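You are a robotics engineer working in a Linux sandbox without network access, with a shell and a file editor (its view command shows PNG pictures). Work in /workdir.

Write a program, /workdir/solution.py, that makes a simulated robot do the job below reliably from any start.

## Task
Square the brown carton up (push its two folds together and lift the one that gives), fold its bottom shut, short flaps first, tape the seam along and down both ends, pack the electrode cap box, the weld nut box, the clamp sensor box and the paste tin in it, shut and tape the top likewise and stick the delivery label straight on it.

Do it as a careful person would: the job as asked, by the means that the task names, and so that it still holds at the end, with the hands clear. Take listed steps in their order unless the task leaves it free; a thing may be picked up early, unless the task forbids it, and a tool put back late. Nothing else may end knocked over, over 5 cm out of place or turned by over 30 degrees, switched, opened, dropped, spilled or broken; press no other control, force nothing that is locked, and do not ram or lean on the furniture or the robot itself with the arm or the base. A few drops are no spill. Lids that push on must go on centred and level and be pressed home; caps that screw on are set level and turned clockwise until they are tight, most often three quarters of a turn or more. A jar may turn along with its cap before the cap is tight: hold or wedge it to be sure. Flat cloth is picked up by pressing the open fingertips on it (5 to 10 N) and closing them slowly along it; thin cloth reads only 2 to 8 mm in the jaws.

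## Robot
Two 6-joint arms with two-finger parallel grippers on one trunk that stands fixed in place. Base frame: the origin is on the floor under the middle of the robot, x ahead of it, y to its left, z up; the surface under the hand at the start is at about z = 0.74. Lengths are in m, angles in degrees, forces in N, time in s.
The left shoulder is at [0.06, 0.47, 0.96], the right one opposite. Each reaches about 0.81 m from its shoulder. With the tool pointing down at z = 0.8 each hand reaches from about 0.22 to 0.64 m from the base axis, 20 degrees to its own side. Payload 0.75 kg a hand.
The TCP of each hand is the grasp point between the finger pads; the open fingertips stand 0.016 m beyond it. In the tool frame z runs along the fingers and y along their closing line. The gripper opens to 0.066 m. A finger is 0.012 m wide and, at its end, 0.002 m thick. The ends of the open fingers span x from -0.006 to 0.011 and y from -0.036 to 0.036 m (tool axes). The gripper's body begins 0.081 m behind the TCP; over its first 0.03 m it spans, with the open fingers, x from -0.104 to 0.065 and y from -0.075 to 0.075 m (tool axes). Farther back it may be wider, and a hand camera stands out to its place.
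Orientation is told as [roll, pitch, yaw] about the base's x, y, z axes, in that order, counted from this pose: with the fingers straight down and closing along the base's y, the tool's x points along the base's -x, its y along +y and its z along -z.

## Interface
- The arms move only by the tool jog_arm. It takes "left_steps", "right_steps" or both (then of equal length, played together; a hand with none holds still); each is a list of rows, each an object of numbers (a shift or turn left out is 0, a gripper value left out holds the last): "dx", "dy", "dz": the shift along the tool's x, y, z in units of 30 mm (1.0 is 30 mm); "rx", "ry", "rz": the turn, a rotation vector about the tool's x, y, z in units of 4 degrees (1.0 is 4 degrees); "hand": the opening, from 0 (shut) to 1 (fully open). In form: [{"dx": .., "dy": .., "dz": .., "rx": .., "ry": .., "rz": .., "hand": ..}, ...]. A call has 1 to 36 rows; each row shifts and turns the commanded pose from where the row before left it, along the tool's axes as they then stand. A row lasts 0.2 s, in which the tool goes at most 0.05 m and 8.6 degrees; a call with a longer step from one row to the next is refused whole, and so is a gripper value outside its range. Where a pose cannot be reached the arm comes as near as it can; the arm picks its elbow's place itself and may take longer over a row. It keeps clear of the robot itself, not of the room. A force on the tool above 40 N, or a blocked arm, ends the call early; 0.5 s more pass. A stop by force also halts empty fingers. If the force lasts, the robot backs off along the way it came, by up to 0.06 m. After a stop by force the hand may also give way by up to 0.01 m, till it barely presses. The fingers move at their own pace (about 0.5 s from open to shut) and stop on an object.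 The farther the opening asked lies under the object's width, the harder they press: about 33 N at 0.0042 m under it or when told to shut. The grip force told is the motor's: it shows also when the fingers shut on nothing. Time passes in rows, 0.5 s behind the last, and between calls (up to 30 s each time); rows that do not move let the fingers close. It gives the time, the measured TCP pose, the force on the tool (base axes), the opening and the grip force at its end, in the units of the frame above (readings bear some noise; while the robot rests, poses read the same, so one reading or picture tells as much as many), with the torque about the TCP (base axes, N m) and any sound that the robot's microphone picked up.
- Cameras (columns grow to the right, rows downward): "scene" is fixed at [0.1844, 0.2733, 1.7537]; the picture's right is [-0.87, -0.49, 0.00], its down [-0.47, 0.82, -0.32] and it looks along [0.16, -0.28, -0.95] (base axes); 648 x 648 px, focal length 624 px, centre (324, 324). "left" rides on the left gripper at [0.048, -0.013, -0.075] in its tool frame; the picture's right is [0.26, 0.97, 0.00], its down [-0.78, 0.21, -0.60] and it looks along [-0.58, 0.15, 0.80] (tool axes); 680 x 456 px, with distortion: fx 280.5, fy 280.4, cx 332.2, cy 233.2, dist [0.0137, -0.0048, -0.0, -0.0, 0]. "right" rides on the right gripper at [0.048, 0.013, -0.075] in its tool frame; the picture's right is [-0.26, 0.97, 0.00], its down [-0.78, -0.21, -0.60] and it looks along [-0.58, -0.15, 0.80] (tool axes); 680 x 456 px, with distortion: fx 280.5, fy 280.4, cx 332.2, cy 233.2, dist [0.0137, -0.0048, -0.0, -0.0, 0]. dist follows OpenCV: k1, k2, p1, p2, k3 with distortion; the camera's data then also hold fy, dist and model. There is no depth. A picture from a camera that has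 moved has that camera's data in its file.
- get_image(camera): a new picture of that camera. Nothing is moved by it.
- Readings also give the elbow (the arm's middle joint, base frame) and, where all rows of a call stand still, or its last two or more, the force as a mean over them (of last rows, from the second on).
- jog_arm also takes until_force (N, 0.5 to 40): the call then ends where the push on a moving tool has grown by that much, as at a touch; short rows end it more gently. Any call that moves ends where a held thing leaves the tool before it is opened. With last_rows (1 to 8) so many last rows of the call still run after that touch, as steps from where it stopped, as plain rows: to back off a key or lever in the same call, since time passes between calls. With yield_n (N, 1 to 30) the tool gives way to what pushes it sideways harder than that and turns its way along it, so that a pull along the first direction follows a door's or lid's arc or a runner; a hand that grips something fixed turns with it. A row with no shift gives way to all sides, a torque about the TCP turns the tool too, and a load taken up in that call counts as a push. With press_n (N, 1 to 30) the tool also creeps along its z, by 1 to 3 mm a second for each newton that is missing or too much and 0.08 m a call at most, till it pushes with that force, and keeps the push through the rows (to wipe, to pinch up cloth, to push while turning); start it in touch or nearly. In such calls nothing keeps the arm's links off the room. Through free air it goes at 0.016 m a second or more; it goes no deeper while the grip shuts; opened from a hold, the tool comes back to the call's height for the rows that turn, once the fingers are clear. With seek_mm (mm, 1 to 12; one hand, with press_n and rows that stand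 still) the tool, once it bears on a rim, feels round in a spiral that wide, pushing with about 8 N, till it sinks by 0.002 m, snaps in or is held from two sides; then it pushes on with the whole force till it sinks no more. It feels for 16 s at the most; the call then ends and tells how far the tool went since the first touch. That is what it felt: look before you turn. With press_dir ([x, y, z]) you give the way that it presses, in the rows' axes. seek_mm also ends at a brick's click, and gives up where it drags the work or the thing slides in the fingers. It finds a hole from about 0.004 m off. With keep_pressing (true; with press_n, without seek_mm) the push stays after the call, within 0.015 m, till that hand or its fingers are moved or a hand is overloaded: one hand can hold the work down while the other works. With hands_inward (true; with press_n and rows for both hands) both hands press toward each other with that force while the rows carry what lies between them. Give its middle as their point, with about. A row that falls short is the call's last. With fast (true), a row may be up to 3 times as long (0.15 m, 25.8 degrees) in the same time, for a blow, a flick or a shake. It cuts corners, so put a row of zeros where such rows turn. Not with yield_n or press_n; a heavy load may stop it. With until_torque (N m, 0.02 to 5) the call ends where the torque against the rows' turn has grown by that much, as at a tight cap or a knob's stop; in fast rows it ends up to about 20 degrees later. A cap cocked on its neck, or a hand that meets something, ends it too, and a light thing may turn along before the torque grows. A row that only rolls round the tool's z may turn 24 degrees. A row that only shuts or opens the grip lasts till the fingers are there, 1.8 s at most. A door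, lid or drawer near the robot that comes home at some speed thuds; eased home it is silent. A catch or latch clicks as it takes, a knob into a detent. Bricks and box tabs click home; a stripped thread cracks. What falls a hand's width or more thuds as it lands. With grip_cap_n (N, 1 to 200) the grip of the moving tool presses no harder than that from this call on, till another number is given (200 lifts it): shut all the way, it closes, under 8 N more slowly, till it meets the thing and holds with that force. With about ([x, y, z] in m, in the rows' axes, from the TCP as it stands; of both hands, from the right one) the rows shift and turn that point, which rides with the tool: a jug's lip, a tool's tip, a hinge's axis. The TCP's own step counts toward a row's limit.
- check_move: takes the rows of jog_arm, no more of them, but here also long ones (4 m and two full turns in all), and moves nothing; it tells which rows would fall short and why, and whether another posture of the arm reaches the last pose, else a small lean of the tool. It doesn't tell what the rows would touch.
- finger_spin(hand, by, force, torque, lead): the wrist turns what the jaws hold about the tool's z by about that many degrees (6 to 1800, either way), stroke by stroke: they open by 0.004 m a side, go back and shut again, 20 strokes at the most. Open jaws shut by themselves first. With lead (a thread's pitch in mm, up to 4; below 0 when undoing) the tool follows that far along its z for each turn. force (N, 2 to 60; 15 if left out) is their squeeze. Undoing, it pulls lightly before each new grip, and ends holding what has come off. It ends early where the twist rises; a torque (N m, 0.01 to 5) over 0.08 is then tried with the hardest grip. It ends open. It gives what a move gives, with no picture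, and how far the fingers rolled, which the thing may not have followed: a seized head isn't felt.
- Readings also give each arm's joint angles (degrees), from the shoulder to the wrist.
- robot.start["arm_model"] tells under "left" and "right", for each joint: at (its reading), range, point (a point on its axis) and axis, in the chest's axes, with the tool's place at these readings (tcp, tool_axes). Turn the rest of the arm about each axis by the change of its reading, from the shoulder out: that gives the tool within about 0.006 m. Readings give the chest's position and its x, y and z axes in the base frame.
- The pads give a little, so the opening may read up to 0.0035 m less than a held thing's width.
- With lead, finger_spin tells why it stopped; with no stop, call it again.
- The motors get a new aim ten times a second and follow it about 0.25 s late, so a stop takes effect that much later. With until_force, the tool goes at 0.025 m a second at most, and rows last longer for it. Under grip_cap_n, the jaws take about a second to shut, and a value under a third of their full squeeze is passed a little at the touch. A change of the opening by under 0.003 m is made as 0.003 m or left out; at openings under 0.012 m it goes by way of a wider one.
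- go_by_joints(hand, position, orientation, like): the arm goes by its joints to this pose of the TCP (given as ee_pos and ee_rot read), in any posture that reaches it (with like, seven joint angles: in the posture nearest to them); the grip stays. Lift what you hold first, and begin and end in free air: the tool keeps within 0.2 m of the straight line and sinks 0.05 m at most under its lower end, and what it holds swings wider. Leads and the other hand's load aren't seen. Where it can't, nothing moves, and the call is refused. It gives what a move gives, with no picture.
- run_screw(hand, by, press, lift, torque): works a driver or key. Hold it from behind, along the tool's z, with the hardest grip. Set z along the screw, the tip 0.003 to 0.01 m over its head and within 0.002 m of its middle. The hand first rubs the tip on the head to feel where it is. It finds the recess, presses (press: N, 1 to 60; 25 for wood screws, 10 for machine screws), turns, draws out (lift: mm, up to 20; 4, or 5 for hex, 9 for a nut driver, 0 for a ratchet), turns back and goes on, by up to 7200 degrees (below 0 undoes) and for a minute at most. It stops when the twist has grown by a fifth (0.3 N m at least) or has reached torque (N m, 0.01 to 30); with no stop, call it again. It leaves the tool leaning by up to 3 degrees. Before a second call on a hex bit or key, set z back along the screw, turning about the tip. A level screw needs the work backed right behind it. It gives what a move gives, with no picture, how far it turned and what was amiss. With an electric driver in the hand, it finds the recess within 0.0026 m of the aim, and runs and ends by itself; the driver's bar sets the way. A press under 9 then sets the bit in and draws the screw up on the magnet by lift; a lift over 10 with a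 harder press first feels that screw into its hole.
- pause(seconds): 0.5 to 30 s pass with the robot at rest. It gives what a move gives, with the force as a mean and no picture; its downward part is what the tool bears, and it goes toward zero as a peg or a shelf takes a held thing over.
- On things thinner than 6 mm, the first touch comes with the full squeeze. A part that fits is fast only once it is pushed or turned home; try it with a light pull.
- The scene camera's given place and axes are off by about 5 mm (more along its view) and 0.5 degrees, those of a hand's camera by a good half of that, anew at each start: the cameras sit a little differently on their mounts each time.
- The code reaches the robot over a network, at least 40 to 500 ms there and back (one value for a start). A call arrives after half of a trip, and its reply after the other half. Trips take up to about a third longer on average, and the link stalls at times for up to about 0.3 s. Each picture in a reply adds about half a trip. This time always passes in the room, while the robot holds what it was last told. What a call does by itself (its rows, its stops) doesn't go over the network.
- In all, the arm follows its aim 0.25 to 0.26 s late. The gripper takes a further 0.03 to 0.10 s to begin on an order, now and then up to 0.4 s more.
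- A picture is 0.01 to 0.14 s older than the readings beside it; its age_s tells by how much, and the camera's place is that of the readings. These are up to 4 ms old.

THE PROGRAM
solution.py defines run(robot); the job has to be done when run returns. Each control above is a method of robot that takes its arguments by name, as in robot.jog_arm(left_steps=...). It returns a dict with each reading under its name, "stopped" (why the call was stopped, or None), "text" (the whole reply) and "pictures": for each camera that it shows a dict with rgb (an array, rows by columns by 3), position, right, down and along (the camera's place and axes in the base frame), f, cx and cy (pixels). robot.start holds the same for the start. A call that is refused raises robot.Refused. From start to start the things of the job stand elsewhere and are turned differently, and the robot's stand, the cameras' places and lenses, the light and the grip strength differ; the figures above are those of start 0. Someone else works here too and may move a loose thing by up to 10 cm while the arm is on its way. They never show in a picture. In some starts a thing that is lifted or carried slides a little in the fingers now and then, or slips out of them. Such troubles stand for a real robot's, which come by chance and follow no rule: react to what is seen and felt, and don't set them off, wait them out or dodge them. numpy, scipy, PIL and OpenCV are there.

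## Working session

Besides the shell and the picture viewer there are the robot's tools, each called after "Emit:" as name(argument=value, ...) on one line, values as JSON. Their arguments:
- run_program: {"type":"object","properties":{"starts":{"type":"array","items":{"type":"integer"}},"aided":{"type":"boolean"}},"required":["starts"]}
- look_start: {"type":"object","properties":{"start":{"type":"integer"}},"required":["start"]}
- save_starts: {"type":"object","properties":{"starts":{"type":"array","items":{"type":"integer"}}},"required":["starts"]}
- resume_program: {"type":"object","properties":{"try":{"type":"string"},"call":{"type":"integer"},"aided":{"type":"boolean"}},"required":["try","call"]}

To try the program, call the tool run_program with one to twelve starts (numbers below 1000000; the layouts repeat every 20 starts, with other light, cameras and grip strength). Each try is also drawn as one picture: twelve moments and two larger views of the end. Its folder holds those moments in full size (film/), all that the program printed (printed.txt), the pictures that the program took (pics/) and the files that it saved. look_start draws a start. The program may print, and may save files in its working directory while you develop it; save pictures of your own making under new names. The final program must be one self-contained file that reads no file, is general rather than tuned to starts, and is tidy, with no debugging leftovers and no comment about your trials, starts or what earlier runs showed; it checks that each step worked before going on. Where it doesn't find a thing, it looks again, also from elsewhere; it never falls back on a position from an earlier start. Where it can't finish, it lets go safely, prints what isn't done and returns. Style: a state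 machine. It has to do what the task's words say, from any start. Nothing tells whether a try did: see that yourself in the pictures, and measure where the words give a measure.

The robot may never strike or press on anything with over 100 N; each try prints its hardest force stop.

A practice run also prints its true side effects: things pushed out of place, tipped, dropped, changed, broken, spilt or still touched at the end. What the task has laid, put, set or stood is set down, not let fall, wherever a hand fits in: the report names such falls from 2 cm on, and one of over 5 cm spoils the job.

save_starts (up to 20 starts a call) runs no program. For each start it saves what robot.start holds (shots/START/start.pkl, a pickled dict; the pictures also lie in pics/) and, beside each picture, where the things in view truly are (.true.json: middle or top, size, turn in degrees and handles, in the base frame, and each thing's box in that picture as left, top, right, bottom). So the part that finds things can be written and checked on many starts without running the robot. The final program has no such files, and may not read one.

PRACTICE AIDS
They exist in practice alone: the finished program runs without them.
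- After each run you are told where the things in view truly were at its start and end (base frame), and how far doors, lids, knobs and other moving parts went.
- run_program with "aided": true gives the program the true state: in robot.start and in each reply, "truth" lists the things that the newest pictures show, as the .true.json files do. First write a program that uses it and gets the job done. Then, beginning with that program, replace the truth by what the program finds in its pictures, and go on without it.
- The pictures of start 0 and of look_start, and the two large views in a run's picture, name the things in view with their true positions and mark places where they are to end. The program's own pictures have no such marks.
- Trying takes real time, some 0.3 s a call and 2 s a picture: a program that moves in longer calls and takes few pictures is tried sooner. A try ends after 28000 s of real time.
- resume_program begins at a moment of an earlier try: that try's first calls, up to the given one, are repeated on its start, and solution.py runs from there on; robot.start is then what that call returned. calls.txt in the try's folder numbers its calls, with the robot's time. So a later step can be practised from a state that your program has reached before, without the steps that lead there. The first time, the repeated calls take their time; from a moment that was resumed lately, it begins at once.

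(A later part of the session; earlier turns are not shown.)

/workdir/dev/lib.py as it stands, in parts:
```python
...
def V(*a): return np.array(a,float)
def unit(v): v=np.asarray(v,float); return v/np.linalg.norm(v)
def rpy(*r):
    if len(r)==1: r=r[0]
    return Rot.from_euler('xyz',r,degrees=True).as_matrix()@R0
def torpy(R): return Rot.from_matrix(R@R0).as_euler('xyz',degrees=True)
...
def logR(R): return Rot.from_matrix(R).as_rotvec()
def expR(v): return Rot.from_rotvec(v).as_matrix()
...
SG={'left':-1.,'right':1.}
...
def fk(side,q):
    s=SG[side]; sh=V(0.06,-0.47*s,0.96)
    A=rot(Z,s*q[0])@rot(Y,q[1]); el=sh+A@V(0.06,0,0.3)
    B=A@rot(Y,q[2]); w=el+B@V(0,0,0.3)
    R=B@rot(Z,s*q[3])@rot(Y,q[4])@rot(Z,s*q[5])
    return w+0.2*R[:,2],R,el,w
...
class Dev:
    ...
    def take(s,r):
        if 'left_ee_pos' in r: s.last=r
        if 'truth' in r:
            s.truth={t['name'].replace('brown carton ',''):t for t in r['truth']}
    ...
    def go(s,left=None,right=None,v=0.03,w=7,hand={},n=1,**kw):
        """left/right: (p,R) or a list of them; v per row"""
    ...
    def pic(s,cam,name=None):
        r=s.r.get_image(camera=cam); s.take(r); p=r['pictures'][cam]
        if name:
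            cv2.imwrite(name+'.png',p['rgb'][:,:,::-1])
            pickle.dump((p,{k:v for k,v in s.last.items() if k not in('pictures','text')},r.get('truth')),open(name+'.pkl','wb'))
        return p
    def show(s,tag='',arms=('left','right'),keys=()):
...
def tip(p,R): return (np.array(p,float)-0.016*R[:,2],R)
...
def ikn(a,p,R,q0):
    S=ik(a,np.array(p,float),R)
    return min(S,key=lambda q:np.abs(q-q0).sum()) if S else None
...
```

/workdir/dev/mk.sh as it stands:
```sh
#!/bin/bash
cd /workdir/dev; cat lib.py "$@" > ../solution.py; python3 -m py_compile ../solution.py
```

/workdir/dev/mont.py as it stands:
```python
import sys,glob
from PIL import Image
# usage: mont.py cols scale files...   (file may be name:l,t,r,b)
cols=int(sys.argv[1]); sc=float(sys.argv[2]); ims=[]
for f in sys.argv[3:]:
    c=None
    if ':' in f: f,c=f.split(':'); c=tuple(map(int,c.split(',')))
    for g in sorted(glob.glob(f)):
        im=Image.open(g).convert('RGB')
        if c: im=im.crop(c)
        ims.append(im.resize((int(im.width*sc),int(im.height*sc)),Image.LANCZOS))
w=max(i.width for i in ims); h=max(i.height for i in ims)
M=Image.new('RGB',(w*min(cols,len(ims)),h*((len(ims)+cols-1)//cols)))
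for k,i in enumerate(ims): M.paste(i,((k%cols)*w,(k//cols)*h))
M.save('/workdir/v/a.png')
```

```bash
cd /workdir/dev; cat > fit.py <<'EOF'
from lib import *
import sys
from scipy.optimize import least_squares
for D in sys.argv[1:]:
  F,cp,cR,cp0,cR0,good,P,rd=pickle.load(open(D+'/sfm.out','rb'))
  for a in ('right','left'):
    I=[i for i,f in enumerate(F) if '/'+a in f and good[i]>70]
    Rt=np.array([rpy(rd[i][a+'_ee_rot']) for i in I])
    er=np.array([np.degrees(R.T@logR(cR[i]@cR0[i].T)) for R,i in zip(Rt,I)])
    ep=np.array([1000*R.T@(cp[i]-cp0[i]) for R,i in zip(Rt,I)])
    g=-Rt[:,2,:]
    A=np.c_[np.ones(len(I)),g]
    print(D,a)
    if D==sys.argv[1] and a=='right' or D!=sys.argv[1] and a=='left':
      for k in range(0,len(I),2): print('  g',np.round(g[k],2),'rot',np.round(er[k],1),'pos',np.round(ep[k]),'q',np.round(np.delete(rd[I[k]][a+'_joint angles'],2)))
    for n,e in(('rot',er),('pos',ep)):
        c=np.linalg.lstsq(A,e,rcond=None)[0]; print(n,'mean',e.mean(0).round(1),'sd',e.std(0).round(2),'res',(e-A@c).std(0).round(2),'coef',c.T.round(1).tolist())
EOF
python3 fit.py ../runs/006_start7 ../runs/006_start5
```

```text
../runs/006_start7 right
  g [ 0.01 -0.58  0.81] rot [-2.7 -1.1 -2.8] pos [ 2. -0. -4.] q [ 7. 14. 85. 36. 82. -4.]
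  g [0.01 0.29 0.96] rot [-2.1  0.1 -2.7] pos [ 2. -5. -2.] q [ 55.  32.  58. -17.  90.   2.]
  g [0.25 0.13 0.96] rot [-0.1  2.3 -3. ] pos [ 3. -4. -2.] q [ 46.   4.  82. -16.  98.  78.]
  g [-0.16 -0.45  0.88] rot [-1.1  1.9 -2.3] pos [ 3. -4. -5.] q [15.  4. 79. 20. 76. 66.]
  g [0.38 0.1  0.92] rot [-0.5  0.9 -0.8] pos [ 0. -5. -2.] q [ 54.  18.  99. -20.  47.  38.]
  g [ 0.04 -0.66  0.75] rot [-1.2  0.4 -0.9] pos [ 0. -0. -4.] q [ 21.  -1. 107.  30.  40.  40.]
  g [0.   0.12 0.99] rot [-2.1 -1.1 -1.8] pos [ 1.  2. -1.] q [ 21.  -0. 104.  -7.  74. -15.]
  g [-0.35  0.24  0.91] rot [-0.1 -2.7 -2.6] pos [ 1. -1.  3.] q [ 49.  15.  64. -22.  89. -85.]
  g [0.17 0.52 0.84] rot [ 1.7 -2.4 -1.8] pos [-1. -2. -1.] q [  12.    1.   84.   20.   68. -110.]
  g [-0.56  0.4   0.72] rot [-1.7 -1.3 -1.6] pos [2. 1. 2.] q [ 58.   9. 102. -48.  67. -47.]
  g [0.01 0.79 0.61] rot [-0.4  0.5 -0.5] pos [ 4. -0. -0.] q [ 47. -12. 129. -60.  27. -13.]
  g [0.68 0.12 0.73] rot [ 1.8  2.1 -3.1] pos [ 0. -4.  1.] q [ 63.  41.  57. -40.  98. 102.]
rot mean [-0.6  0.1 -1.9] sd [1.3  1.57 0.9 ] res [1.22 1.29 0.78] coef [[-0.8, 1.4, 0.6, 0.1], [1.2, 3.2, -0.2, -1.5], [1.0, -0.1, -0.1, -3.6]]
pos mean [ 1.6 -1.8 -1. ] sd [1.95 2.33 2.2 ] res [1.92 1.78 1.6 ] coef [[2.6, 1.0, 0.3, -1.3], [5.1, -4.0, -0.6, -8.2], [1.1, -1.9, 2.5, -2.7]]
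../runs/006_start7 left
rot mean [-0.   0.  -0.1] sd [0.35 0.33 0.14] res [0.34 0.32 0.12] coef [[0.0, -0.1, -0.2, -0.0], [0.4, 0.0, -0.1, -0.6], [-0.1, -0.0, 0.1, -0.0]]
pos mean [-2.1  4.6  0. ] sd [1.47 1.62 0.95] res [1.39 1.27 0.87] coef [[-2.0, -0.9, -0.6, -0.2], [5.0, 2.3, 0.3, -0.4], [1.5, 0.8, -0.4, -1.9]]
../runs/006_start5 right
rot mean [ 0.2  0.5 -1.2] sd [0.73 0.66 0.22] res [0.43 0.6  0.17] coef [[0.6, 2.0, 0.1, -0.5], [1.7, 0.4, 0.3, -1.5], [-1.2, -0.1, 0.3, -0.0]]
pos mean [ 6.3 -4.2  1.9] sd [2.5  3.84 1.35] res [2.27 2.45 1.35] coef [[8.3, 2.9, -1.3, -2.4], [-6.7, -5.9, 5.0, 2.8], [1.6, -0.2, -0.1, 0.5]]
../runs/006_start5 left
  g [0.18 0.22 0.96] rot [ 4.8 -0.2  0.7] pos [ 3.  2. -4.] q [33. 20. 52. 11. 95. 12.]
  g [ 0.1  -0.01  1.  ] rot [ 3.  -3.7 -0.8] pos [-2. -0. -1.] q [ 32.  11.  86.   3.  79. -40.]
  g [ 0.06 -0.5   0.86] rot [ 0.6 -3.2 -2.8] pos [-2. -1.  1.] q [ 30.  -2. 100.  -8.  53. -68.]
  g [-0.07 -0.58  0.81] rot [-1.  -2.9 -2.8] pos [-2.  0.  1.] q [ 38. -13. 106.  -2.  51. -94.]
  g [ 0.24 -0.77  0.6 ] rot [ 2.   0.3 -3.7] pos [ 4. -3.  2.] q [ 67. -22. 130. -51.  35.  -5.]
  g [0.6  0.64 0.48] rot [ 2.1 -2.  -3.2] pos [-6.  3. -3.] q [ 46. -13. 116.  52.  28. -14.]
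  g [-0.54  0.53  0.65] rot [ 4.4  2.  -2. ] pos [-0. -8. -7.] q [ 23. -11. 127.  57.  52.  42.]
  g [-0.68  0.27  0.68] rot [ 3.   3.8 -1.7] pos [  3.  -6. -10.] q [ 24.  -0. 112.  52.  56.  70.]
  g [-0.67  0.65  0.37] rot [5.5 1.7 0.8] pos [  4.  -4. -10.] q [ 4. 12. 94. 70. 80. 32.]
  g [0.43 0.6  0.68] rot [ 3.6 -0.7 -2.6] pos [-3.  0. -5.] q [34. -1. 95. 30. 46. 12.]
  g [0.16 0.69 0.7 ] rot [ 2.5 -0.3 -3.8] pos [-11.  -1.  -9.] q [51. 29. 86. 37. 26. 28.]
  g [-0.01  0.73  0.68] rot [ 2.7  1.1 -3.3] pos [-3. -3. -5.] q [ 35. -10. 113.  26.  34.  54.]
  g [-0.83  0.    0.56] rot [ 0.1  2.3 -3.8] pos [  2. -10.  -9.] q [ 42.  20.  88.  41.  22. 131.]
  g [-0.84  0.15  0.52] rot [ 0.4 -2.2 -3.7] pos [ -3. -13.   3.] q [  60.   39.   74.  -67.   37. -104.]
rot mean [ 2.2 -0.3 -2.4] sd [1.77 2.36 1.49] res [1.38 1.68 1.33] coef [[0.3, -0.4, 2.4, 2.1], [0.6, -2.9, 1.4, -1.9], [-5.7, -0.9, 0.9, 4.5]]
pos mean [-1.3 -2.5 -3.9] sd [4.54 4.26 4.23] res [3.33 1.86 2.82] coef [[-2.3, -5.7, -3.6, 1.4], [-4.3, 8.0, 0.0, 3.5], [-2.6, 4.6, -4.9, -0.3]]
```

```bash
cd /workdir/dev; cat > fit2.py <<'EOF'
from lib import *
import sys
from scipy.optimize import least_squares
def grav(a,q):
    def U(q):
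        p,R,e,w=fk(a,q); return 9.81*(0.8*(e[2]+.96)/2*1+0.9*(e[2]+w[2])/2+0.75*(w+R@V(-0.015,0,0.095))[2])
    return np.array([(U(q+np.eye(6)[k]*.01)-U(q))/np.radians(.01) for k in range(6)])
for D in sys.argv[1:]:
  F,cp,cR,cp0,cR0,good,P,rd=pickle.load(open(D+'/sfm.out','rb'))
  I=[(a,i) for a in SG for i,f in enumerate(F) if '/'+a in f and good[i]>70]
  Q={i:np.delete(rd[i][a+'_joint angles'],2) for a,i in I}
  G={i:grav(a,Q[i]) for a,i in I}
  for mode in ('off','off+grav','off+grav+sin'):
    def res(x,out=False):
        r=[]
        for a,i in I:
            y=x[7:37] if a=='left' else x[37:]
            q=Q[i]; dq=y[:6].copy()
            if 'grav' in mode: dq+=y[12:18]*G[i]
            if 'sin' in mode: dq+=y[18:24]*np.sin(np.radians(q))+y[24:30]*np.cos(np.radians(q))
            p0,Ra=fk(a,q)[:2];p1,Rb=fk(a,q+dq)[:2]
            c=Ra.T@(cp0[i]-p0)+y[6:9]/1000; C=expR(np.radians(y[9:12]))@Ra.T@cR0[i]
            Rg=expR(np.radians(x[3:6])); o=V(.4,-.1,.9)
            r.append(np.r_[1000*(p1+Rb@c-(o+(1+x[6]/100)*Rg@(cp[i]-o)+x[:3]/1000)),np.degrees(logR(Rb@C@(Rg@cR[i]).T))*6])
        r=np.array(r)
        return r if out else np.r_[r.ravel(),x*0.03]
    s=least_squares(res,np.zeros(67),loss='soft_l1'); x=s.x; r=res(x,True)
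    print(D,mode,'gauge',x[:7].round(1))
    for a,y in(('left',x[7:37]),('right',x[37:])):
        m=np.array([b==a for b,_ in I]); print('  ',a,'res mm',r[m,:3].std(0).round(1),'deg',(r[m,3:].std(0)/6).round(2),'off',y[:6].round(1),'mount',y[6:12].round(1),'grav',y[12:18].round(2))
EOF
python3 fit2.py ../runs/006_start7 ../runs/006_start5
```

```text
../runs/006_start7 off gauge [-1.8 -1.9 -2.5 -0.2  0.6  0.   0.6]
   left res mm [0.3 0.3 0.4] deg [0.05 0.07 0.04] off [-0.3  0.1  0.1  0.7  0.7 -7.9] mount [-3.9 -0.8  1.1 -0.2 -0.2 -7.7] grav [-0.  0.  0. -0. -0.  0.]
   right res mm [0.5 0.4 0.4] deg [0.05 0.06 0.05] off [-0.9 -0.1  0.2  2.9  0.4  0.1] mount [ 1.6 -4.1 -1.1  0.4 -0.3 -3.7] grav [0. 0. 0. 0. 0. 0.]
../runs/006_start7 off+grav gauge [-1.3 -1.9 -1.7 -0.2  0.5  0.   0.7]
   left res mm [0.3 0.3 0.4] deg [0.05 0.06 0.03] off [-0.3 -0.   0.1  0.6  0.8 -6.4] mount [-3.5  0.3  0.9 -0.2 -0.2 -6.2] grav [ 0.   -0.    0.03  0.37  0.09  0.15]
   right res mm [0.4 0.3 0.3] deg [0.05 0.06 0.05] off [-1.  -0.1  0.4  2.9  0.4  3.2] mount [ 2.1 -6.8 -1.4  0.4 -0.3 -6.9] grav [0.   0.   0.07 0.28 0.07 0.12]
../runs/006_start7 off+grav+sin gauge [-1.7 -2.2 -1.8 -0.2  0.6  0.   0.5]
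   left res mm [0.3 0.3 0.4] deg [0.05 0.05 0.03] off [-0.2  0.3  0.2  0.7  0.6 -4. ] mount [-3.2  2.1  1.1 -0.2 -0.2 -3.9] grav [-0.    0.04  0.04  0.35  0.19  0.16]
   right res mm [0.4 0.3 0.3] deg [0.04 0.06 0.04] off [-0.8  0.1  1.   2.8  0.   1.5] mount [ 1.8 -5.3 -1.8  0.4 -0.3 -5.1] grav [ 0.    0.01  0.17  0.36  0.2  -0.2 ]
../runs/006_start5 off gauge [-1.9 -1.7  3.9 -0.1  0.4  0.1  1.5]
   left res mm [0.5 0.6 0.6] deg [0.05 0.09 0.04] off [-1.3 -0.7 -0.   5.1  0.1  4.7] mount [ 2.   7.8 -4.   0.1  0.1  6. ] grav [-0.  0. -0.  0.  0.  0.]
   right res mm [0.5 0.5 0.5] deg [0.12 0.08 0.04] off [-0.5 -0.4  0.1  0.4  1.5 11.1] mount [  6.8 -15.3  -2.7   0.2   0.  -12.9] grav [0. 0. 0. 0. 0. 0.]
../runs/006_start5 off+grav gauge [-1.2 -1.4  5.  -0.1  0.2  0.1  1.7]
   left res mm [0.5 0.6 0.5] deg [0.06 0.06 0.04] off [-1.4 -0.8  0.5  5.1  0.1  3. ] mount [ 2.2  6.2 -4.7  0.1  0.1  4.4] grav [-0.   -0.01  0.17  0.19  0.12 -0.35]
   right res mm [0.5 0.5 0.5] deg [0.08 0.06 0.05] off [-0.5 -0.4  0.2  0.4  1.5 12.4] mount [  6.9 -16.7  -3.4   0.3   0.  -14.4] grav [-0.    0.01  0.08  0.57  0.18  0.08]
../runs/006_start5 off+grav+sin gauge [-2.  -1.6  4.6 -0.2  0.3  0.1  1.4]
   left res mm [0.4 0.4 0.4] deg [0.06 0.04 0.04] off [-0.9 -0.9  1.3  5.1 -0.2  1.3] mount [ 1.7  4.5 -4.4  0.1  0.1  2.5] grav [ 0.   -0.05  0.38  0.17  0.24 -0.22]
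   right res mm [0.4 0.4 0.5] deg [0.07 0.06 0.03] off [-0.2 -0.2  0.7  0.3  1.1  6.6] mount [  6.9 -10.9  -3.5   0.2   0.1  -8.4] grav [-0.    0.07  0.08  0.4   0.42  0.22]
```

```bash
cd /workdir/dev; cat >> lib.py <<'EOF'
OFF={7:{'left':V(-0.3,0.1,0.1,0.7,0.7,-0.2),'right':V(-0.9,-0.1,0.2,2.9,0.4,-3.6)},5:{'left':V(-1.3,-0.7,0,5.1,0.1,-1.3),'right':V(-0.5,-0.4,0.1,0.4,1.5,-1.8)}}
class Dev2(Dev):
    """poses are true poses"""
    def __init__(s,robot,start):
        s.off=OFF[start]; s.qc={}; s.raw={}; Dev.__init__(s,robot)
    def pose(s,a):
        q=s.q(a); p0,Ra=fk(a,q)[:2]; p1,Rb=fk(a,q+s.off[a])[:2]; p,R=Dev.pose(s,a)
        return p+p1-p0,Rb@Ra.T@R
    def q(s,a): return Dev.q(s,a)
    def sync(s,a): s.cmd[a]=s.pose(a); s.raw[a]=Dev.pose(s,a); s.qc[a]=s.q(a)+s.off[a]
    def rows(s,a,poses,hand=None):
        p,R=s.raw[a]; out=[]
        for pt,Rt in poses:
            q=ikn(a,pt,Rt,s.qc[a])
            if q is None: print('NOIK',a,pt,torpy(Rt)); p1,R1=pt,Rt
            else:
                if np.abs(q-s.qc[a]).max()>40: print('JUMP',a,s.qc[a].round(),q.round())
                s.qc[a]=q; p1,R1=fk(a,q-s.off[a])[:2]
            d=R.T@(p1-p)/0.03; r=np.degrees(logR(R.T@R1))/4
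            o=dict(zip(('dx','dy','dz','rx','ry','rz'),map(float,(*d,*r))))
            if hand is not None: o['hand']=float(hand)
            out.append(o); p,R=p1,R1
        s.raw[a]=(p,R)
        return out
    def save(s,name):
        pickle.dump((s.cmd,s.raw,s.qc),open('/workdir/dev/st_%s.pkl'%name if os.access('/workdir/dev',os.W_OK) else name+'.pkl','wb'))
EOF
cat > e2.py <<'EOF'
def run(robot):
    d=Dev2(robot,7)
    RL,RR=rpy(-25,0,0),rpy(14,0,0)
    x=0.325
    d.go(right=tip((x,-0.47,0.86),RR),left=tip((x,-0.033,0.86),RL),hand={'left':0,'right':0})
    d.pic('scene')
    for z in (0.76,0.745,0.738):
        d.go(right=tip((x,-0.47,z),RR),left=tip((x,-0.033,z),RL),v=0.02);d.show()
    K=['brown carton','left wall']
    for k in range(1,5):
        d.go(right=tip((x,-0.47+0.005*k,0.739),RR),left=tip((x,-0.033-0.004*k,0.739),RL),v=0.003);d.show(keys=K)
    d.pic('right','r2');d.pic('left','l2');d.pic('scene','s2')
    for a in (4,8,12,16,22,30,40):
        c=V(x,-0.285-0.17*np.cos(np.radians(a))+0.006,0.736+0.17*np.sin(np.radians(a)))
        d.go(right=tip(c,rpy(14+a,0,0)),left=tip((x,-0.049,0.739),RL),v=0.005);d.show(keys=K)
    d.pic('right','r3');d.pic('left','l3');d.pic('scene','s3')
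EOF
./mk.sh e2.py
```

```text
(no output)
```

Emit:
run_program(starts=[7], aided=true)

```text
start 7: the program ran to its end; ended at 26 s after 22 calls; force stops 0; side effects: spares right is still touched; spares left is still touched; picture: runs/007_start7/film.png
truly, at the start (base frame, m): brown carton middle [0.335, -0.165, 0.742], turned -90.0 degrees; electrode cap box middle [0.25, 0.025, 0.754], turned -2.0 degrees; brown carton inside top [0.29, -0.165, 0.828], turned -90.0 degrees; weld nut box middle [0.396, 0.162, 0.759], turned -178.0 degrees; clamp sensor box middle [0.402, 0.024, 0.757], turned 55.0 degrees; paste tin middle [0.276, 0.214, 0.758], turned 58.0 degrees; delivery label middle [0.5, 0.075, 0.815], turned -90.0 degrees; brown carton back top flap middle [0.429, -0.335, 0.752], turned to 0.0 degrees (shut 90.0, open 0.0); brown carton back wall middle [0.335, -0.335, 0.752], turned to 178.0 degrees (shut 90.0, open 0.0); leaflet middle [0.669, -0.27, 0.873], turned -90.0 degrees; brown carton front top flap middle [0.429, -0.165, 0.742], turned to 0.0 degrees (shut 90.0, open 0.0); brown carton left top flap middle [0.425, -0.13, 0.749], turned to 0.0 degrees (shut 90.0, open 0.0); brown carton left wall middle [0.335, -0.13, 0.749], turned to 2.0 degrees (shut 90.0, open 0.0); brown carton back bottom flap middle [0.241, -0.335, 0.752], turned to 0.0 degrees (shut 90.0, open 0.0); red tape gun middle [0.374, -0.566, 0.769], turned 10.0 degrees; brown carton front bottom flap middle [0.241, -0.165, 0.742], turned to 0.0 degrees (shut 90.0, open 0.0)
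truly, at the end (base frame, m): brown carton middle [0.339, -0.16, 0.773], turned -90.0 degrees; electrode cap box middle [0.25, 0.025, 0.754], turned -2.0 degrees; brown carton inside top [0.294, -0.138, 0.857], turned -90.0 degrees; weld nut box middle [0.396, 0.162, 0.759], turned -178.0 degrees; clamp sensor box middle [0.402, 0.024, 0.757], turned 55.0 degrees; paste tin middle [0.276, 0.214, 0.758], turned 58.0 degrees; delivery label middle [0.5, 0.075, 0.815], turned -90.0 degrees; brown carton left wall middle [0.339, -0.124, 0.77], turned to 2.0 degrees (shut 90.0, open 0.0); brown carton right wall middle [0.34, -0.357, 0.829], turned to 2.0 degrees (shut 90.0, open 0.0); brown carton left bottom flap middle [0.249, -0.125, 0.77], turned to 0.0 degrees (shut 90.0, open 0.0); brown carton right bottom flap middle [0.25, -0.358, 0.828], turned to -0.0 degrees (shut 90.0, open 0.0); brown carton left top flap middle [0.428, -0.124, 0.771], turned to 0.0 degrees (shut 90.0, open 0.0); brown carton back wall middle [0.339, -0.322, 0.826], turned to 178.0 degrees (shut 90.0, open 0.0); brown carton front bottom flap middle [0.245, -0.161, 0.773], turned to 0.0 degrees (shut 90.0, open 0.0); red tape gun middle [0.374, -0.566, 0.769], turned 10.0 degrees; brown carton back bottom flap middle [0.246, -0.322, 0.826], turned to 0.0 degrees (shut 90.0, open 0.0)
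truly, parts that move: brown carton back top flap turns from 90 (shut) to 0 (open) degrees: 0 at the start, 0 to 0 on the way, 0 at the end; brown carton back wall turns from 90 (shut) to 0 (open) degrees: 178 at the start, 178 to 178 on the way, 178 at the end; brown carton front top flap turns from 90 (shut) to 0 (open) degrees: 0 at the start, 0 to 0 on the way, 0 at the end; brown carton left top flap turns from 90 (shut) to 0 (open) degrees: 0 at the start, 0 to 0 on the way, 0 at the end; brown carton left wall turns from 90 (shut) to 0 (open) degrees: 2 at the start, 2 to 2 on the way, 2 at the end; brown carton back bottom flap turns from 90 (shut) to 0 (open) degrees: 0 at the start, 0 to 0 on the way, 0 at the end; brown carton front bottom flap turns from 90 (shut) to 0 (open) degrees: 0 at the start, 0 to 0 on the way, 0 at the end; brown carton left bottom flap turns from 90 (shut) to 0 (open) degrees: 0 at the start, 0 to 0 on the way, 0 at the end
000
 t=8 | l p=[ 0.326 -0.029  0.756] e=[1 1 2] r=[-26  -1   0] F=[-7 11  4] w=0.0000 | r p=[ 0.33  -0.466  0.757] e=[5 3 2] r=[13  0  0] F=[ 5 -1  0] w=0.0000 | brown carton ([0.335, -0.165, 0.742], -90.0, 0) | left wall 2.0
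 t=9 | l p=[ 0.326 -0.034  0.756] e=[1 1 3] r=[-26  -1   0] F=[-7 11  3] w=0.0000 | r p=[ 0.33  -0.462  0.756] e=[5 2 2] r=[13  0  0] F=[ 5 -2  0] w=0.0000 | brown carton ([0.335, -0.165, 0.742], -90.0, 0) | left wall 2.0
 t=11 | l p=[ 0.326 -0.037  0.756] e=[1 2 2] r=[-25  -1   0] F=[-7 12  4] w=0.0000 | r p=[ 0.329 -0.459  0.756] e=[4 0 1] r=[13  0  0] F=[ 6 -4 -1] w=0.0000 | brown carton ([0.335, -0.164, 0.742], -90.0, 0) | left wall 2.0
 t=12 | l p=[ 0.328 -0.037  0.755] e=[3 5 1] r=[-25  -1   0] F=[-10  18   7] w=0.0000 | r p=[ 0.329 -0.459  0.756] e=[ 4 -5  1] r=[13  0  0] F=[ 5 -9  2] w=0.0000 | brown carton ([0.336, -0.164, 0.742], -90.0, 0) | left wall 2.0
 t=14 | l p=[ 0.329 -0.037  0.755] e=[4 5 1] r=[-25  -1   0] F=[-8 18  7] w=0.0000 | r p=[ 0.326 -0.459  0.761] e=[ 1 -5 -2] r=[16  1 -1] F=[-1 -7 -7] w=0.0000 | brown carton ([0.336, -0.164, 0.743], -91.0, 1) | left wall 2.0
 t=16 | l p=[ 0.329 -0.037  0.755] e=[4 5 1] r=[-25  -1   0] F=[-7 16  7] w=0.0000 | r p=[ 0.324 -0.458  0.772] e=[-1 -5 -3] r=[20  1 -1] F=[-2 -6 -7] w=0.0000 | brown carton ([0.335, -0.164, 0.747], -91.0, 2) | left wall 2.0
 t=17 | l p=[ 0.329 -0.037  0.755] e=[4 5 1] r=[-25  -1   0] F=[-6 15  8] w=0.0000 | r p=[ 0.325 -0.458  0.784] e=[ 0 -6 -2] r=[24  1 -1] F=[-2 -7 -7] w=0.0000 | brown carton ([0.336, -0.164, 0.75], -91.0, 4) | left wall 2.0
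 t=19 | l p=[ 0.329 -0.037  0.755] e=[4 5 1] r=[-25  -1   0] F=[-6 16  8] w=0.0000 | r p=[ 0.325 -0.458  0.794] e=[ 0 -7 -3] r=[28  2 -1] F=[-2 -8 -7] w=0.0000 | brown carton ([0.336, -0.164, 0.753], -91.0, 6) | left wall 2.0
 t=20 | l p=[ 0.329 -0.037  0.755] e=[4 5 1] r=[-25  -1   0] F=[-7 14  8] w=0.0000 | r p=[ 0.326 -0.456  0.811] e=[  1 -10  -2] r=[34  2 -1] F=[ -2 -10  -6] w=0.0000 | brown carton ([0.336, -0.163, 0.759], -91.0, 8) | left wall 2.0
 t=22 | l p=[ 0.33  -0.037  0.755] e=[5 5 1] r=[-25  -1   0] F=[-6 15  7] w=0.0000 | r p=[ 0.329 -0.453  0.831] e=[  4 -16  -1] r=[41  2 -2] F=[ -1 -15  -1] w=0.0000 | brown carton ([0.337, -0.162, 0.765], -91.0, 11) | left wall 2.0
 t=24 | l p=[ 0.33  -0.037  0.755] e=[5 5 1] r=[-25  -1   0] F=[-6 15  9] w=0.0000 | r p=[ 0.333 -0.448  0.856] e=[  8 -25   1] r=[51  1 -3] F=[ -4 -21   8] w=0.0000 | brown carton ([0.339, -0.16, 0.773], -90.0, 15) | left wall 2.0
```

```bash
cd /workdir/runs/007_start7; head -4 printed.txt; python3 ../../dev/mont.py 3 0.7 'r2.png' 'l2.png' 's2.png:0,150,648,606' 'r3.png' 'l3.png' 's3.png:0,150,648,606'
```

```text
 t=5 | l p=[ 0.326 -0.029  0.782] e=[ 1 -3  7] r=[-26  -1   0] F=[ 1 -2  4] w=0.0000 | r p=[ 0.331 -0.473  0.78 ] e=[6 1 4] r=[13  0  0] F=[ 3 -2  4] w=0.0000
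 t=6 | l p=[ 0.325 -0.028  0.765] e=[ 0 -2  6] r=[-26  -1   0] F=[-2  2  5] w=0.0000 | r p=[ 0.331 -0.472  0.765] e=[6 2 4] r=[13  0  0] F=[ 2 -1  5] w=0.0000
 t=7 | l p=[ 0.325 -0.028  0.759] e=[ 0 -2  6] r=[-26  -1   0] F=[-2  2  5] w=0.0000 | r p=[ 0.33  -0.472  0.757] e=[5 2 3] r=[13  0  0] F=[ 1 -2  5] w=0.0000
 t=8 | l p=[ 0.326 -0.029  0.756] e=[1 1 2] r=[-26  -1   0] F=[-7 11  4] w=0.0000 | r p=[ 0.33  -0.466  0.757] e=[5 3 2] r=[13  0  0] F=[ 5 -1  0] w=0.0000 | brown carton ([0.335, -0.165, 0.742], -90.0, 0) | left wall 2.0
```

View /workdir/v/a.png

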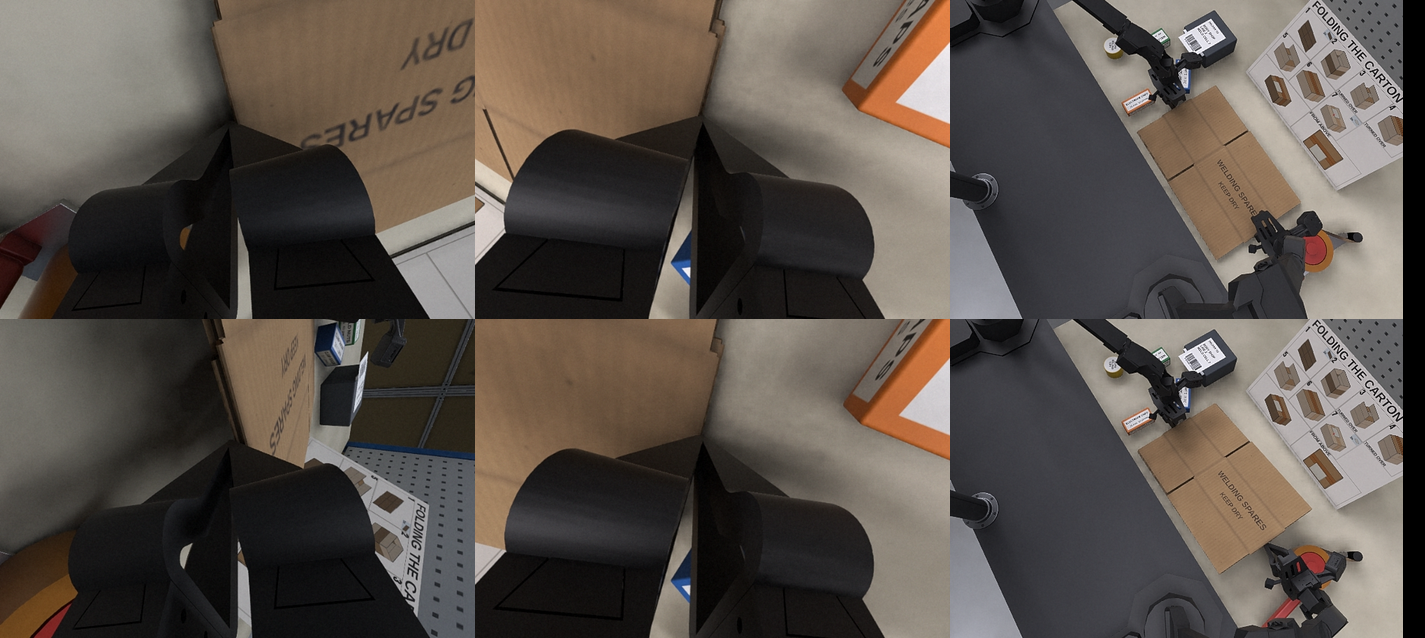

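```bash
cd /workdir/dev; tail -5 ../runs/007_start7/calls.txt; cat > e2b.py <<'EOF'
def run(robot):
    d=Dev2(robot,7)
    d.pic('scene')
    K=['brown carton','left wall']
    pl,RL=d.cmd['left'];pr,RR=d.cmd['right']
    u=unit(pl-pr)
    # commanded poses of the earlier try
    x=0.325;a=40
    c=V(x,-0.285-0.17*np.cos(np.radians(a))+0.006,0.736+0.17*np.sin(np.radians(a)))
    for k in range(14):
        d.go(right=(d.cmd['right'][0]+u*0.004,None),v=0.002);d.show(keys=K)
    d.pic('right','r3');d.pic('left','l3');d.pic('scene','s3')
EOF
./mk.sh e2b.py
```

```text
18 22.3 s jog_arm
19 24.4 s jog_arm
20 24.6 s get_image
21 25.1 s get_image
22 25.5 s get_image
```

Emit:
resume_program(try="007_start7", call=22, aided=true)

```text
start 7: the program ran to its end; ended at 45 s after 18 calls; force stops 0; side effects: spares right is still touched; spares left is still touched; picture: runs/008_start7/film.png
truly, at the start (base frame, m): brown carton middle [0.335, -0.165, 0.742], turned -90.0 degrees; electrode cap box middle [0.25, 0.025, 0.754], turned -2.0 degrees; brown carton inside top [0.29, -0.165, 0.828], turned -90.0 degrees; weld nut box middle [0.396, 0.162, 0.759], turned -178.0 degrees; clamp sensor box middle [0.402, 0.024, 0.757], turned 55.0 degrees; paste tin middle [0.276, 0.214, 0.758], turned 58.0 degrees; delivery label middle [0.5, 0.075, 0.815], turned -90.0 degrees; brown carton back top flap middle [0.429, -0.335, 0.752], turned to 0.0 degrees (shut 90.0, open 0.0); brown carton back wall middle [0.335, -0.335, 0.752], turned to 178.0 degrees (shut 90.0, open 0.0); leaflet middle [0.669, -0.27, 0.873], turned -90.0 degrees; brown carton front top flap middle [0.429, -0.165, 0.742], turned to 0.0 degrees (shut 90.0, open 0.0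); brown carton left top flap middle [0.425, -0.13, 0.749], turned to 0.0 degrees (shut 90.0, open 0.0); brown carton left wall middle [0.335, -0.13, 0.749], turned to 2.0 degrees (shut 90.0, open 0.0); brown carton back bottom flap middle [0.241, -0.335, 0.752], turned to 0.0 degrees (shut 90.0, open 0.0); red tape gun middle [0.374, -0.566, 0.769], turned 10.0 degrees; brown carton front bottom flap middle [0.241, -0.165, 0.742], turned to 0.0 degrees (shut 90.0, open 0.0)
truly, at the end (base frame, m): brown carton middle [0.346, -0.157, 0.77], turned -87.0 degrees; electrode cap box middle [0.25, 0.025, 0.754], turned -2.0 degrees; brown carton inside top [0.301, -0.139, 0.855], turned -87.0 degrees; weld nut box middle [0.396, 0.162, 0.759], turned -178.0 degrees; clamp sensor box middle [0.402, 0.024, 0.757], turned 55.0 degrees; paste tin middle [0.276, 0.214, 0.758], turned 58.0 degrees; delivery label middle [0.5, 0.075, 0.815], turned -90.0 degrees; brown carton left wall middle [0.344, -0.122, 0.769], turned to 2.0 degrees (shut 90.0, open 0.0); brown carton right wall middle [0.358, -0.356, 0.823], turned to 2.0 degrees (shut 90.0, open 0.0); brown carton left bottom flap middle [0.254, -0.127, 0.769], turned to 0.0 degrees (shut 90.0, open 0.0); brown carton right bottom flap middle [0.268, -0.361, 0.823], turned to -0.0 degrees (shut 90.0, open 0.0); brown carton left top flap middle [0.434, -0.116, 0.769], turned to 0.0 degrees (shut 90.0, open 0.0); brown carton back wall middle [0.356, -0.32, 0.821], turned to 178.0 degrees (shut 90.0, open 0.0); red tape gun middle [0.374, -0.566, 0.769], turned 10.0 degrees; brown carton front bottom flap middle [0.253, -0.163, 0.77], turned to 0.0 degrees (shut 90.0, open 0.0); brown carton back bottom flap middle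 [0.262, -0.325, 0.821], turned to 0.0 degrees (shut 90.0, open 0.0)
truly, parts that move: brown carton back top flap turns from 90 (shut) to 0 (open) degrees: 0 at the start, 0 to 0 on the way, 0 at the end; brown carton back wall turns from 90 (shut) to 0 (open) degrees: 178 at the start, 178 to 178 on the way, 178 at the end; brown carton front top flap turns from 90 (shut) to 0 (open) degrees: 0 at the start, 0 to 0.1 on the way, 0.1 at the end; brown carton left top flap turns from 90 (shut) to 0 (open) degrees: 0 at the start, 0 to 0 on the way, 0 at the end; brown carton left wall turns from 90 (shut) to 0 (open) degrees: 2 at the start, 2 to 2 on the way, 2 at the end; brown carton back bottom flap turns from 90 (shut) to 0 (open) degrees: 0 at the start, 0 to 0 on the way, 0 at the end; brown carton front bottom flap turns from 90 (shut) to 0 (open) degrees: 0 at the start, 0 to 0 on the way, 0 at the end; brown carton left bottom flap turns from 90 (shut) to 0 (open) degrees: 0 at the start, 0 to 0 on the way, 0 at the end
000 | brown carton ([0.341, -0.16, 0.772], -89.0, 15) | left wall 2.0
STOPPED stopped in row 1 (right hand): the arm was blocked (hand on something outside); the commanded pose is now the measured one
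 t=32 | l p=[ 0.329 -0.037  0.755] e=[0 0 0] r=[-25  -1   0] F=[-1  2  2] w=0.0000 | r p=[ 0.342 -0.448  0.855] e=[0 0 0] r=[51  0 -6] F=[-2  0  2] w=0.0000 | brown carton ([0.341, -0.16, 0.772], -89.0, 15) | left wall 2.0
 t=33 | l p=[ 0.329 -0.037  0.755] e=[0 0 0] r=[-25  -1   0] F=[0 1 1] w=0.0000 | r p=[ 0.343 -0.448  0.855] e=[ 1 -4  1] r=[51  0 -6] F=[ 2 -6  2] w=0.0000 | brown carton ([0.342, -0.16, 0.772], -88.0, 15) | left wall 2.0
 t=34 | l p=[ 0.329 -0.037  0.755] e=[0 0 0] r=[-25  -1   0] F=[0 0 2] w=0.0000 | r p=[ 0.345 -0.449  0.855] e=[ 3 -8  2] r=[51  0 -7] F=[ 3 -8  2] w=0.0000 | brown carton ([0.342, -0.16, 0.772], -88.0, 15) | left wall 2.0
 t=36 | l p=[ 0.329 -0.036  0.755] e=[0 0 0] r=[-25  -1   0] F=[-1  2  2] w=0.0000 | r p=[ 0.347 -0.449  0.854] e=[  5 -12   2] r=[50 -1 -8] F=[  4 -12   2] w=0.0000 | brown carton ([0.343, -0.16, 0.772], -88.0, 15) | left wall 2.0
 t=37 | l p=[ 0.329 -0.036  0.754] e=[0 0 0] r=[-25  -1   0] F=[0 2 2] w=0.0000 | r p=[ 0.348 -0.449  0.852] e=[  6 -16   1] r=[50 -1 -9] F=[  5 -15   2] w=0.0000 | brown carton ([0.343, -0.16, 0.772], -88.0, 14) | left wall 2.0
 t=38 | l p=[ 0.329 -0.036  0.755] e=[0 1 0] r=[-25  -1   0] F=[-1  3  3] w=0.0000 | r p=[ 0.349 -0.449  0.851] e=[  7 -20   1] r=[50 -1 -9] F=[  4 -17   2] w=0.0000 | brown carton ([0.344, -0.16, 0.771], -87.0, 14) | left wall 2.0
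 t=39 | l p=[ 0.33  -0.036  0.755] e=[0 1 0] r=[-25  -1   0] F=[0 2 4] w=0.0000 | r p=[ 0.351 -0.448  0.851] e=[ 10 -23   2] r=[ 50  -1 -10] F=[  6 -20   1] w=0.0000 | brown carton ([0.344, -0.159, 0.771], -87.0, 14) | left wall 2.0
 t=41 | l p=[ 0.33  -0.036  0.755] e=[0 1 0] r=[-25  -1   0] F=[-1  3  4] w=0.0000 | r p=[ 0.353 -0.448  0.85 ] e=[ 11 -27   2] r=[ 50  -1 -11] F=[  6 -23   3] w=0.0000 | brown carton ([0.345, -0.159, 0.771], -87.0, 14) | left wall 2.0
 t=42 | l p=[ 0.33  -0.035  0.755] e=[1 2 0] r=[-25   0   0] F=[0 3 4] w=0.0000 | r p=[ 0.354 -0.448  0.849] e=[ 12 -31   2] r=[ 50  -1 -11] F=[  8 -26   1] w=0.0000 | brown carton ([0.345, -0.158, 0.771], -87.0, 14) | left wall 2.0
 t=43 | l p=[ 0.33  -0.034  0.755] e=[1 2 0] r=[-24   0   0] F=[-2  3  4] w=0.0000 | r p=[ 0.356 -0.448  0.848] e=[ 14 -34   2] r=[ 50  -2 -12] F=[  8 -28   0] w=0.0000 | brown carton ([0.346, -0.158, 0.77], -86.0, 14) | left wall 2.0
```

```bash
cd /workdir/dev; cat > e2.py <<'EOF'
def run(robot):
    d=Dev2(robot,7)
    x=0.33
    d.go(right=tip((x,-0.47,0.86),rpy(14,0,0)),left=tip((x,-0.033,0.86),rpy(-25,0,0)),hand={'left':0,'right':0})
    def st(tag):
        c=d.truth['brown carton']; print(tag,'FL',d.F('left').round(),'FR',d.F('right').round(),'L',d.pose('left')[0].round(3),'R',d.pose('right')[0].round(3),c['centre'],c['tilt'],d.truth['left wall']['now'])
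        return d.truth['left wall']['now']
    d.pic('scene')
    for tl,tr in((25,22),(30,10),(15,10),(15,26)):
        RL,RR=rpy(-tl,0,0),rpy(tr,0,0)
        c=d.truth['brown carton']['centre']; yl=c[1]+0.12; yr=yl-0.41
        print('tilts',tl,tr)
        d.go(right=tip((x,yr-0.014,0.77),RR),left=tip((x,yl+0.014,0.77),RL),v=0.02)
        d.go(right=tip((x,yr-0.014,0.739),RR),left=tip((x,yl+0.014,0.739),RL),v=0.02)
        for k in (0,10,20,28):
            r=d.go(right=tip((x,yr-0.004+k/1000,0.74+k/6000),RR),left=tip((x,yl+0.005-k/2500,0.74),RL),v=0.003)
            a=st(k)
        r=d.go(right=(d.cmd['right'][0]+0.012*Z,None),v=0.003); a=st('up')
        if a>5: break
        d.go(right=tip((x,yr-0.004,0.742),RR),left=tip((x,yl+0.005,0.74),RL),v=0.005)
        d.go(right=tip((x,yr-0.014,0.742),RR),left=tip((x,yl+0.014,0.742),RL),v=0.005)
    d.pic('right','r3');d.pic('left','l3');d.pic('scene','s3')
EOF
./mk.sh e2.py
```

```text
(no output)
```

Emit:
run_program(starts=[7], aided=true)

```text
start 7: the program ran to its end; ended at 29 s after 21 calls; force stops 0; side effects: spares is still touched; spares left is still touched; spares back is still touched; spares sensor is still touched; picture: runs/009_start7/film.png
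truly, at the start (base frame, m): brown carton middle [0.335, -0.165, 0.742], turned -90.0 degrees; electrode cap box middle [0.25, 0.025, 0.754], turned -2.0 degrees; brown carton inside top [0.29, -0.165, 0.828], turned -90.0 degrees; weld nut box middle [0.396, 0.162, 0.759], turned -178.0 degrees; clamp sensor box middle [0.402, 0.024, 0.757], turned 55.0 degrees; paste tin middle [0.276, 0.214, 0.758], turned 58.0 degrees; delivery label middle [0.5, 0.075, 0.815], turned -90.0 degrees; brown carton back top flap middle [0.429, -0.335, 0.752], turned to 0.0 degrees (shut 90.0, open 0.0); brown carton back wall middle [0.335, -0.335, 0.752], turned to 178.0 degrees (shut 90.0, open 0.0); leaflet middle [0.669, -0.27, 0.873], turned -90.0 degrees; brown carton front top flap middle [0.429, -0.165, 0.742], turned to 0.0 degrees (shut 90.0, open 0.0); brown carton left top flap middle [0.425, -0.13, 0.749], turned to 0.0 degrees (shut 90.0, open 0.0); brown carton left wall middle [0.335, -0.13, 0.749], turned to 2.0 degrees (shut 90.0, open 0.0); brown carton back bottom flap middle [0.241, -0.335, 0.752], turned to 0.0 degrees (shut 90.0, open 0.0); red tape gun middle [0.374, -0.566, 0.769], turned 10.0 degrees; brown carton front bottom flap middle [0.241, -0.165, 0.742], turned to 0.0 degrees (shut 90.0, open 0.0)
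truly, at the end (base frame, m): brown carton middle [0.347, -0.159, 0.742], turned -92.0 degrees; electrode cap box middle [0.25, 0.025, 0.754], turned -2.0 degrees; brown carton inside top [0.302, -0.157, 0.828], turned -92.0 degrees; weld nut box middle [0.396, 0.162, 0.759], turned -178.0 degrees; clamp sensor box middle [0.405, 0.024, 0.757], turned 57.0 degrees; paste tin middle [0.276, 0.214, 0.758], turned 58.0 degrees; delivery label middle [0.5, 0.075, 0.815], turned -90.0 degrees; brown carton right wall middle [0.339, -0.363, 0.752], turned to 6.7 degrees (shut 90.0, open 0.0); brown carton left wall middle [0.348, -0.123, 0.756], turned to 6.7 degrees (shut 90.0, open 0.0); red tape gun middle [0.374, -0.566, 0.769], turned 10.0 degrees; brown carton left bottom flap middle [0.258, -0.119, 0.755], turned to 0.0 degrees (shut 90.0, open 0.0); brown carton back wall middle [0.34, -0.327, 0.765], turned to 173.3 degrees (shut 90.0, open 0.0); brown carton left top flap middle [0.438, -0.126, 0.756], turned to 0.0 degrees (shut 90.0, open 0.0); brown carton front bottom flap middle [0.253, -0.155, 0.742], turned to 0.1 degrees (shut 90.0, open 0.0); brown carton back top flap middle [0.434, -0.331, 0.765], turned to 0.0 degrees (shut 90.0, open 0.0); brown carton back bottom flap middle [0.247, -0.324, 0.765], turned to 0.0 degrees (shut 90.0, open 0.0)
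truly, parts that move: brown carton back top flap turns from 90 (shut) to 0 (open) degrees: 0 at the start, 0 to 0 on the way, 0 at the end; brown carton back wall turns from 90 (shut) to 0 (open) degrees: 178 at the start, 173.3 to 178 on the way, 173.3 at the end; brown carton front top flap turns from 90 (shut) to 0 (open) degrees: 0 at the start, 0 to 0 on the way, 0 at the end; brown carton left top flap turns from 90 (shut) to 0 (open) degrees: 0 at the start, 0 to 0 on the way, 0 at the end; brown carton left wall turns from 90 (shut) to 0 (open) degrees: 2 at the start, 2 to 6.7 on the way, 6.7 at the end; brown carton back bottom flap turns from 90 (shut) to 0 (open) degrees: 0 at the start, 0 to 0 on the way, 0 at the end; brown carton front bottom flap turns from 90 (shut) to 0 (open) degrees: 0 at the start, 0 to 0.1 on the way, 0.1 at the end; brown carton left bottom flap turns from 90 (shut) to 0 (open) degrees: 0 at the start, 0 to 0 on the way, 0 at the end
tilts 25 22
0 FL [-7. 12.  4.] FR [ 5. -2. -1.] L [ 0.331 -0.033  0.758] R [ 0.335 -0.463  0.756] [0.335, -0.165, 0.742] 0 2.0
10 FL [-8. 14.  5.] FR [ 7. -5. -6.] L [ 0.332 -0.035  0.757] R [ 0.334 -0.457  0.756] [0.335, -0.162, 0.742] 0 2.0
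20 FL [-10.  21.   9.] FR [  8. -13.  -7.] L [ 0.335 -0.035  0.757] R [ 0.335 -0.457  0.757] [0.338, -0.162, 0.742] 0 2.0
28 FL [-10.  23.  10.] FR [  8. -18.  -7.] L [ 0.339 -0.035  0.757] R [ 0.337 -0.456  0.758] [0.341, -0.161, 0.742] 0 2.0
up FL [-9. 23. 11.] FR [  5. -16.  -8.] L [ 0.34  -0.034  0.757] R [ 0.338 -0.455  0.77 ] [0.342, -0.161, 0.746] 2 2.0
tilts 30 10
0 FL [-6. 10.  4.] FR [ 3. -0.  0.] L [ 0.33  -0.029  0.758] R [ 0.336 -0.459  0.757] [0.34, -0.163, 0.742] 0 2.0
10 FL [-8. 13.  5.] FR [ 5. -6. -4.] L [ 0.331 -0.031  0.756] R [ 0.335 -0.453  0.757] [0.34, -0.159, 0.742] 0 2.0
20 FL [-11.  20.  11.] FR [  7. -13.  -7.] L [ 0.335 -0.031  0.756] R [ 0.335 -0.453  0.757] [0.343, -0.159, 0.742] 0 2.0
28 FL [-12.  26.  14.] FR [  6. -19.  -7.] L [ 0.339 -0.031  0.757] R [ 0.336 -0.453  0.758] [0.346, -0.159, 0.742] 0 2.3
up FL [-11.  26.  14.] FR [  6. -17.  -8.] L [ 0.34  -0.03   0.757] R [ 0.337 -0.452  0.771] [0.347, -0.159, 0.742] 0 6.7
```

```bash
cd /workdir/runs/009_start7; head -16 printed.txt
```

```text
tilts 25 22
0 FL [-7. 12.  4.] FR [ 5. -2. -1.] L [ 0.331 -0.033  0.758] R [ 0.335 -0.463  0.756] [0.335, -0.165, 0.742] 0 2.0
10 FL [-8. 14.  5.] FR [ 7. -5. -6.] L [ 0.332 -0.035  0.757] R [ 0.334 -0.457  0.756] [0.335, -0.162, 0.742] 0 2.0
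20 FL [-10.  21.   9.] FR [  8. -13.  -7.] L [ 0.335 -0.035  0.757] R [ 0.335 -0.457  0.757] [0.338, -0.162, 0.742] 0 2.0
28 FL [-10.  23.  10.] FR [  8. -18.  -7.] L [ 0.339 -0.035  0.757] R [ 0.337 -0.456  0.758] [0.341, -0.161, 0.742] 0 2.0
up FL [-9. 23. 11.] FR [  5. -16.  -8.] L [ 0.34  -0.034  0.757] R [ 0.338 -0.455  0.77 ] [0.342, -0.161, 0.746] 2 2.0
tilts 30 10
0 FL [-6. 10.  4.] FR [ 3. -0.  0.] L [ 0.33  -0.029  0.758] R [ 0.336 -0.459  0.757] [0.34, -0.163, 0.742] 0 2.0
10 FL [-8. 13.  5.] FR [ 5. -6. -4.] L [ 0.331 -0.031  0.756] R [ 0.335 -0.453  0.757] [0.34, -0.159, 0.742] 0 2.0
20 FL [-11.  20.  11.] FR [  7. -13.  -7.] L [ 0.335 -0.031  0.756] R [ 0.335 -0.453  0.757] [0.343, -0.159, 0.742] 0 2.0
28 FL [-12.  26.  14.] FR [  6. -19.  -7.] L [ 0.339 -0.031  0.757] R [ 0.336 -0.453  0.758] [0.346, -0.159, 0.742] 0 2.3
up FL [-11.  26.  14.] FR [  6. -17.  -8.] L [ 0.34  -0.03   0.757] R [ 0.337 -0.452  0.771] [0.347, -0.159, 0.742] 0 6.7
```

```bash
cd /workdir/dev; cat > e2b.py <<'EOF'
def run(robot):
    d=Dev2(robot,7)
    d.pic('scene')
    def st(tag):
        c=d.truth['brown carton']; print(tag,'FL',d.F('left').round(),'FR',d.F('right').round(),'L',d.pose('left')[0].round(3),'R',d.pose('right')[0].round(3),c['centre'],c['yaw'],c['tilt'],d.truth['left wall']['now'])
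        return d.truth['left wall']['now']
    x=0.338; yB=-0.279; yA=-0.039
    def R_(a,r=0.168,dy=0.0,tr=None):
        return tip(V(x,yB+dy-r*np.cos(np.radians(a)),0.738+r*np.sin(np.radians(a))),rpy(min(10+a*1.3,75),0,0))
    d.go(right=R_(7,0.155),left=tip((x,yA-0.005,0.74),rpy(-30,0,0)),v=0.01); st(7)
    for a,r in ((10,.158),(14,.162),(20,.166),(30,.168),(45,.168),(60,.165),(75,.16)):
        d.go(right=R_(a,r),left=tip((x,yA+0.002,0.741),rpy(-30-max(0,a-45)/4,0,0)),v=0.008); st(a)
    d.pic('right','r3');d.pic('left','l3');d.pic('scene','s3')
    for a in (70,60,50,40):
        d.go(right=R_(a,.16),v=0.008); st(a)
    for a in (75,85,92):
        d.go(right=R_(a,.155),left=tip((x,yA+0.002,0.745),rpy(-42,0,0)),v=0.008); st(a)
    d.pic('right','r4');d.pic('left','l4');d.pic('scene','s4')
    for a in (85,75,65,50):
        d.go(right=R_(a,.155),v=0.008); st(a)
    d.take(robot.pause(seconds=10)); st('wait')
EOF
./mk.sh e2b.py
```

```text
(no output)
```

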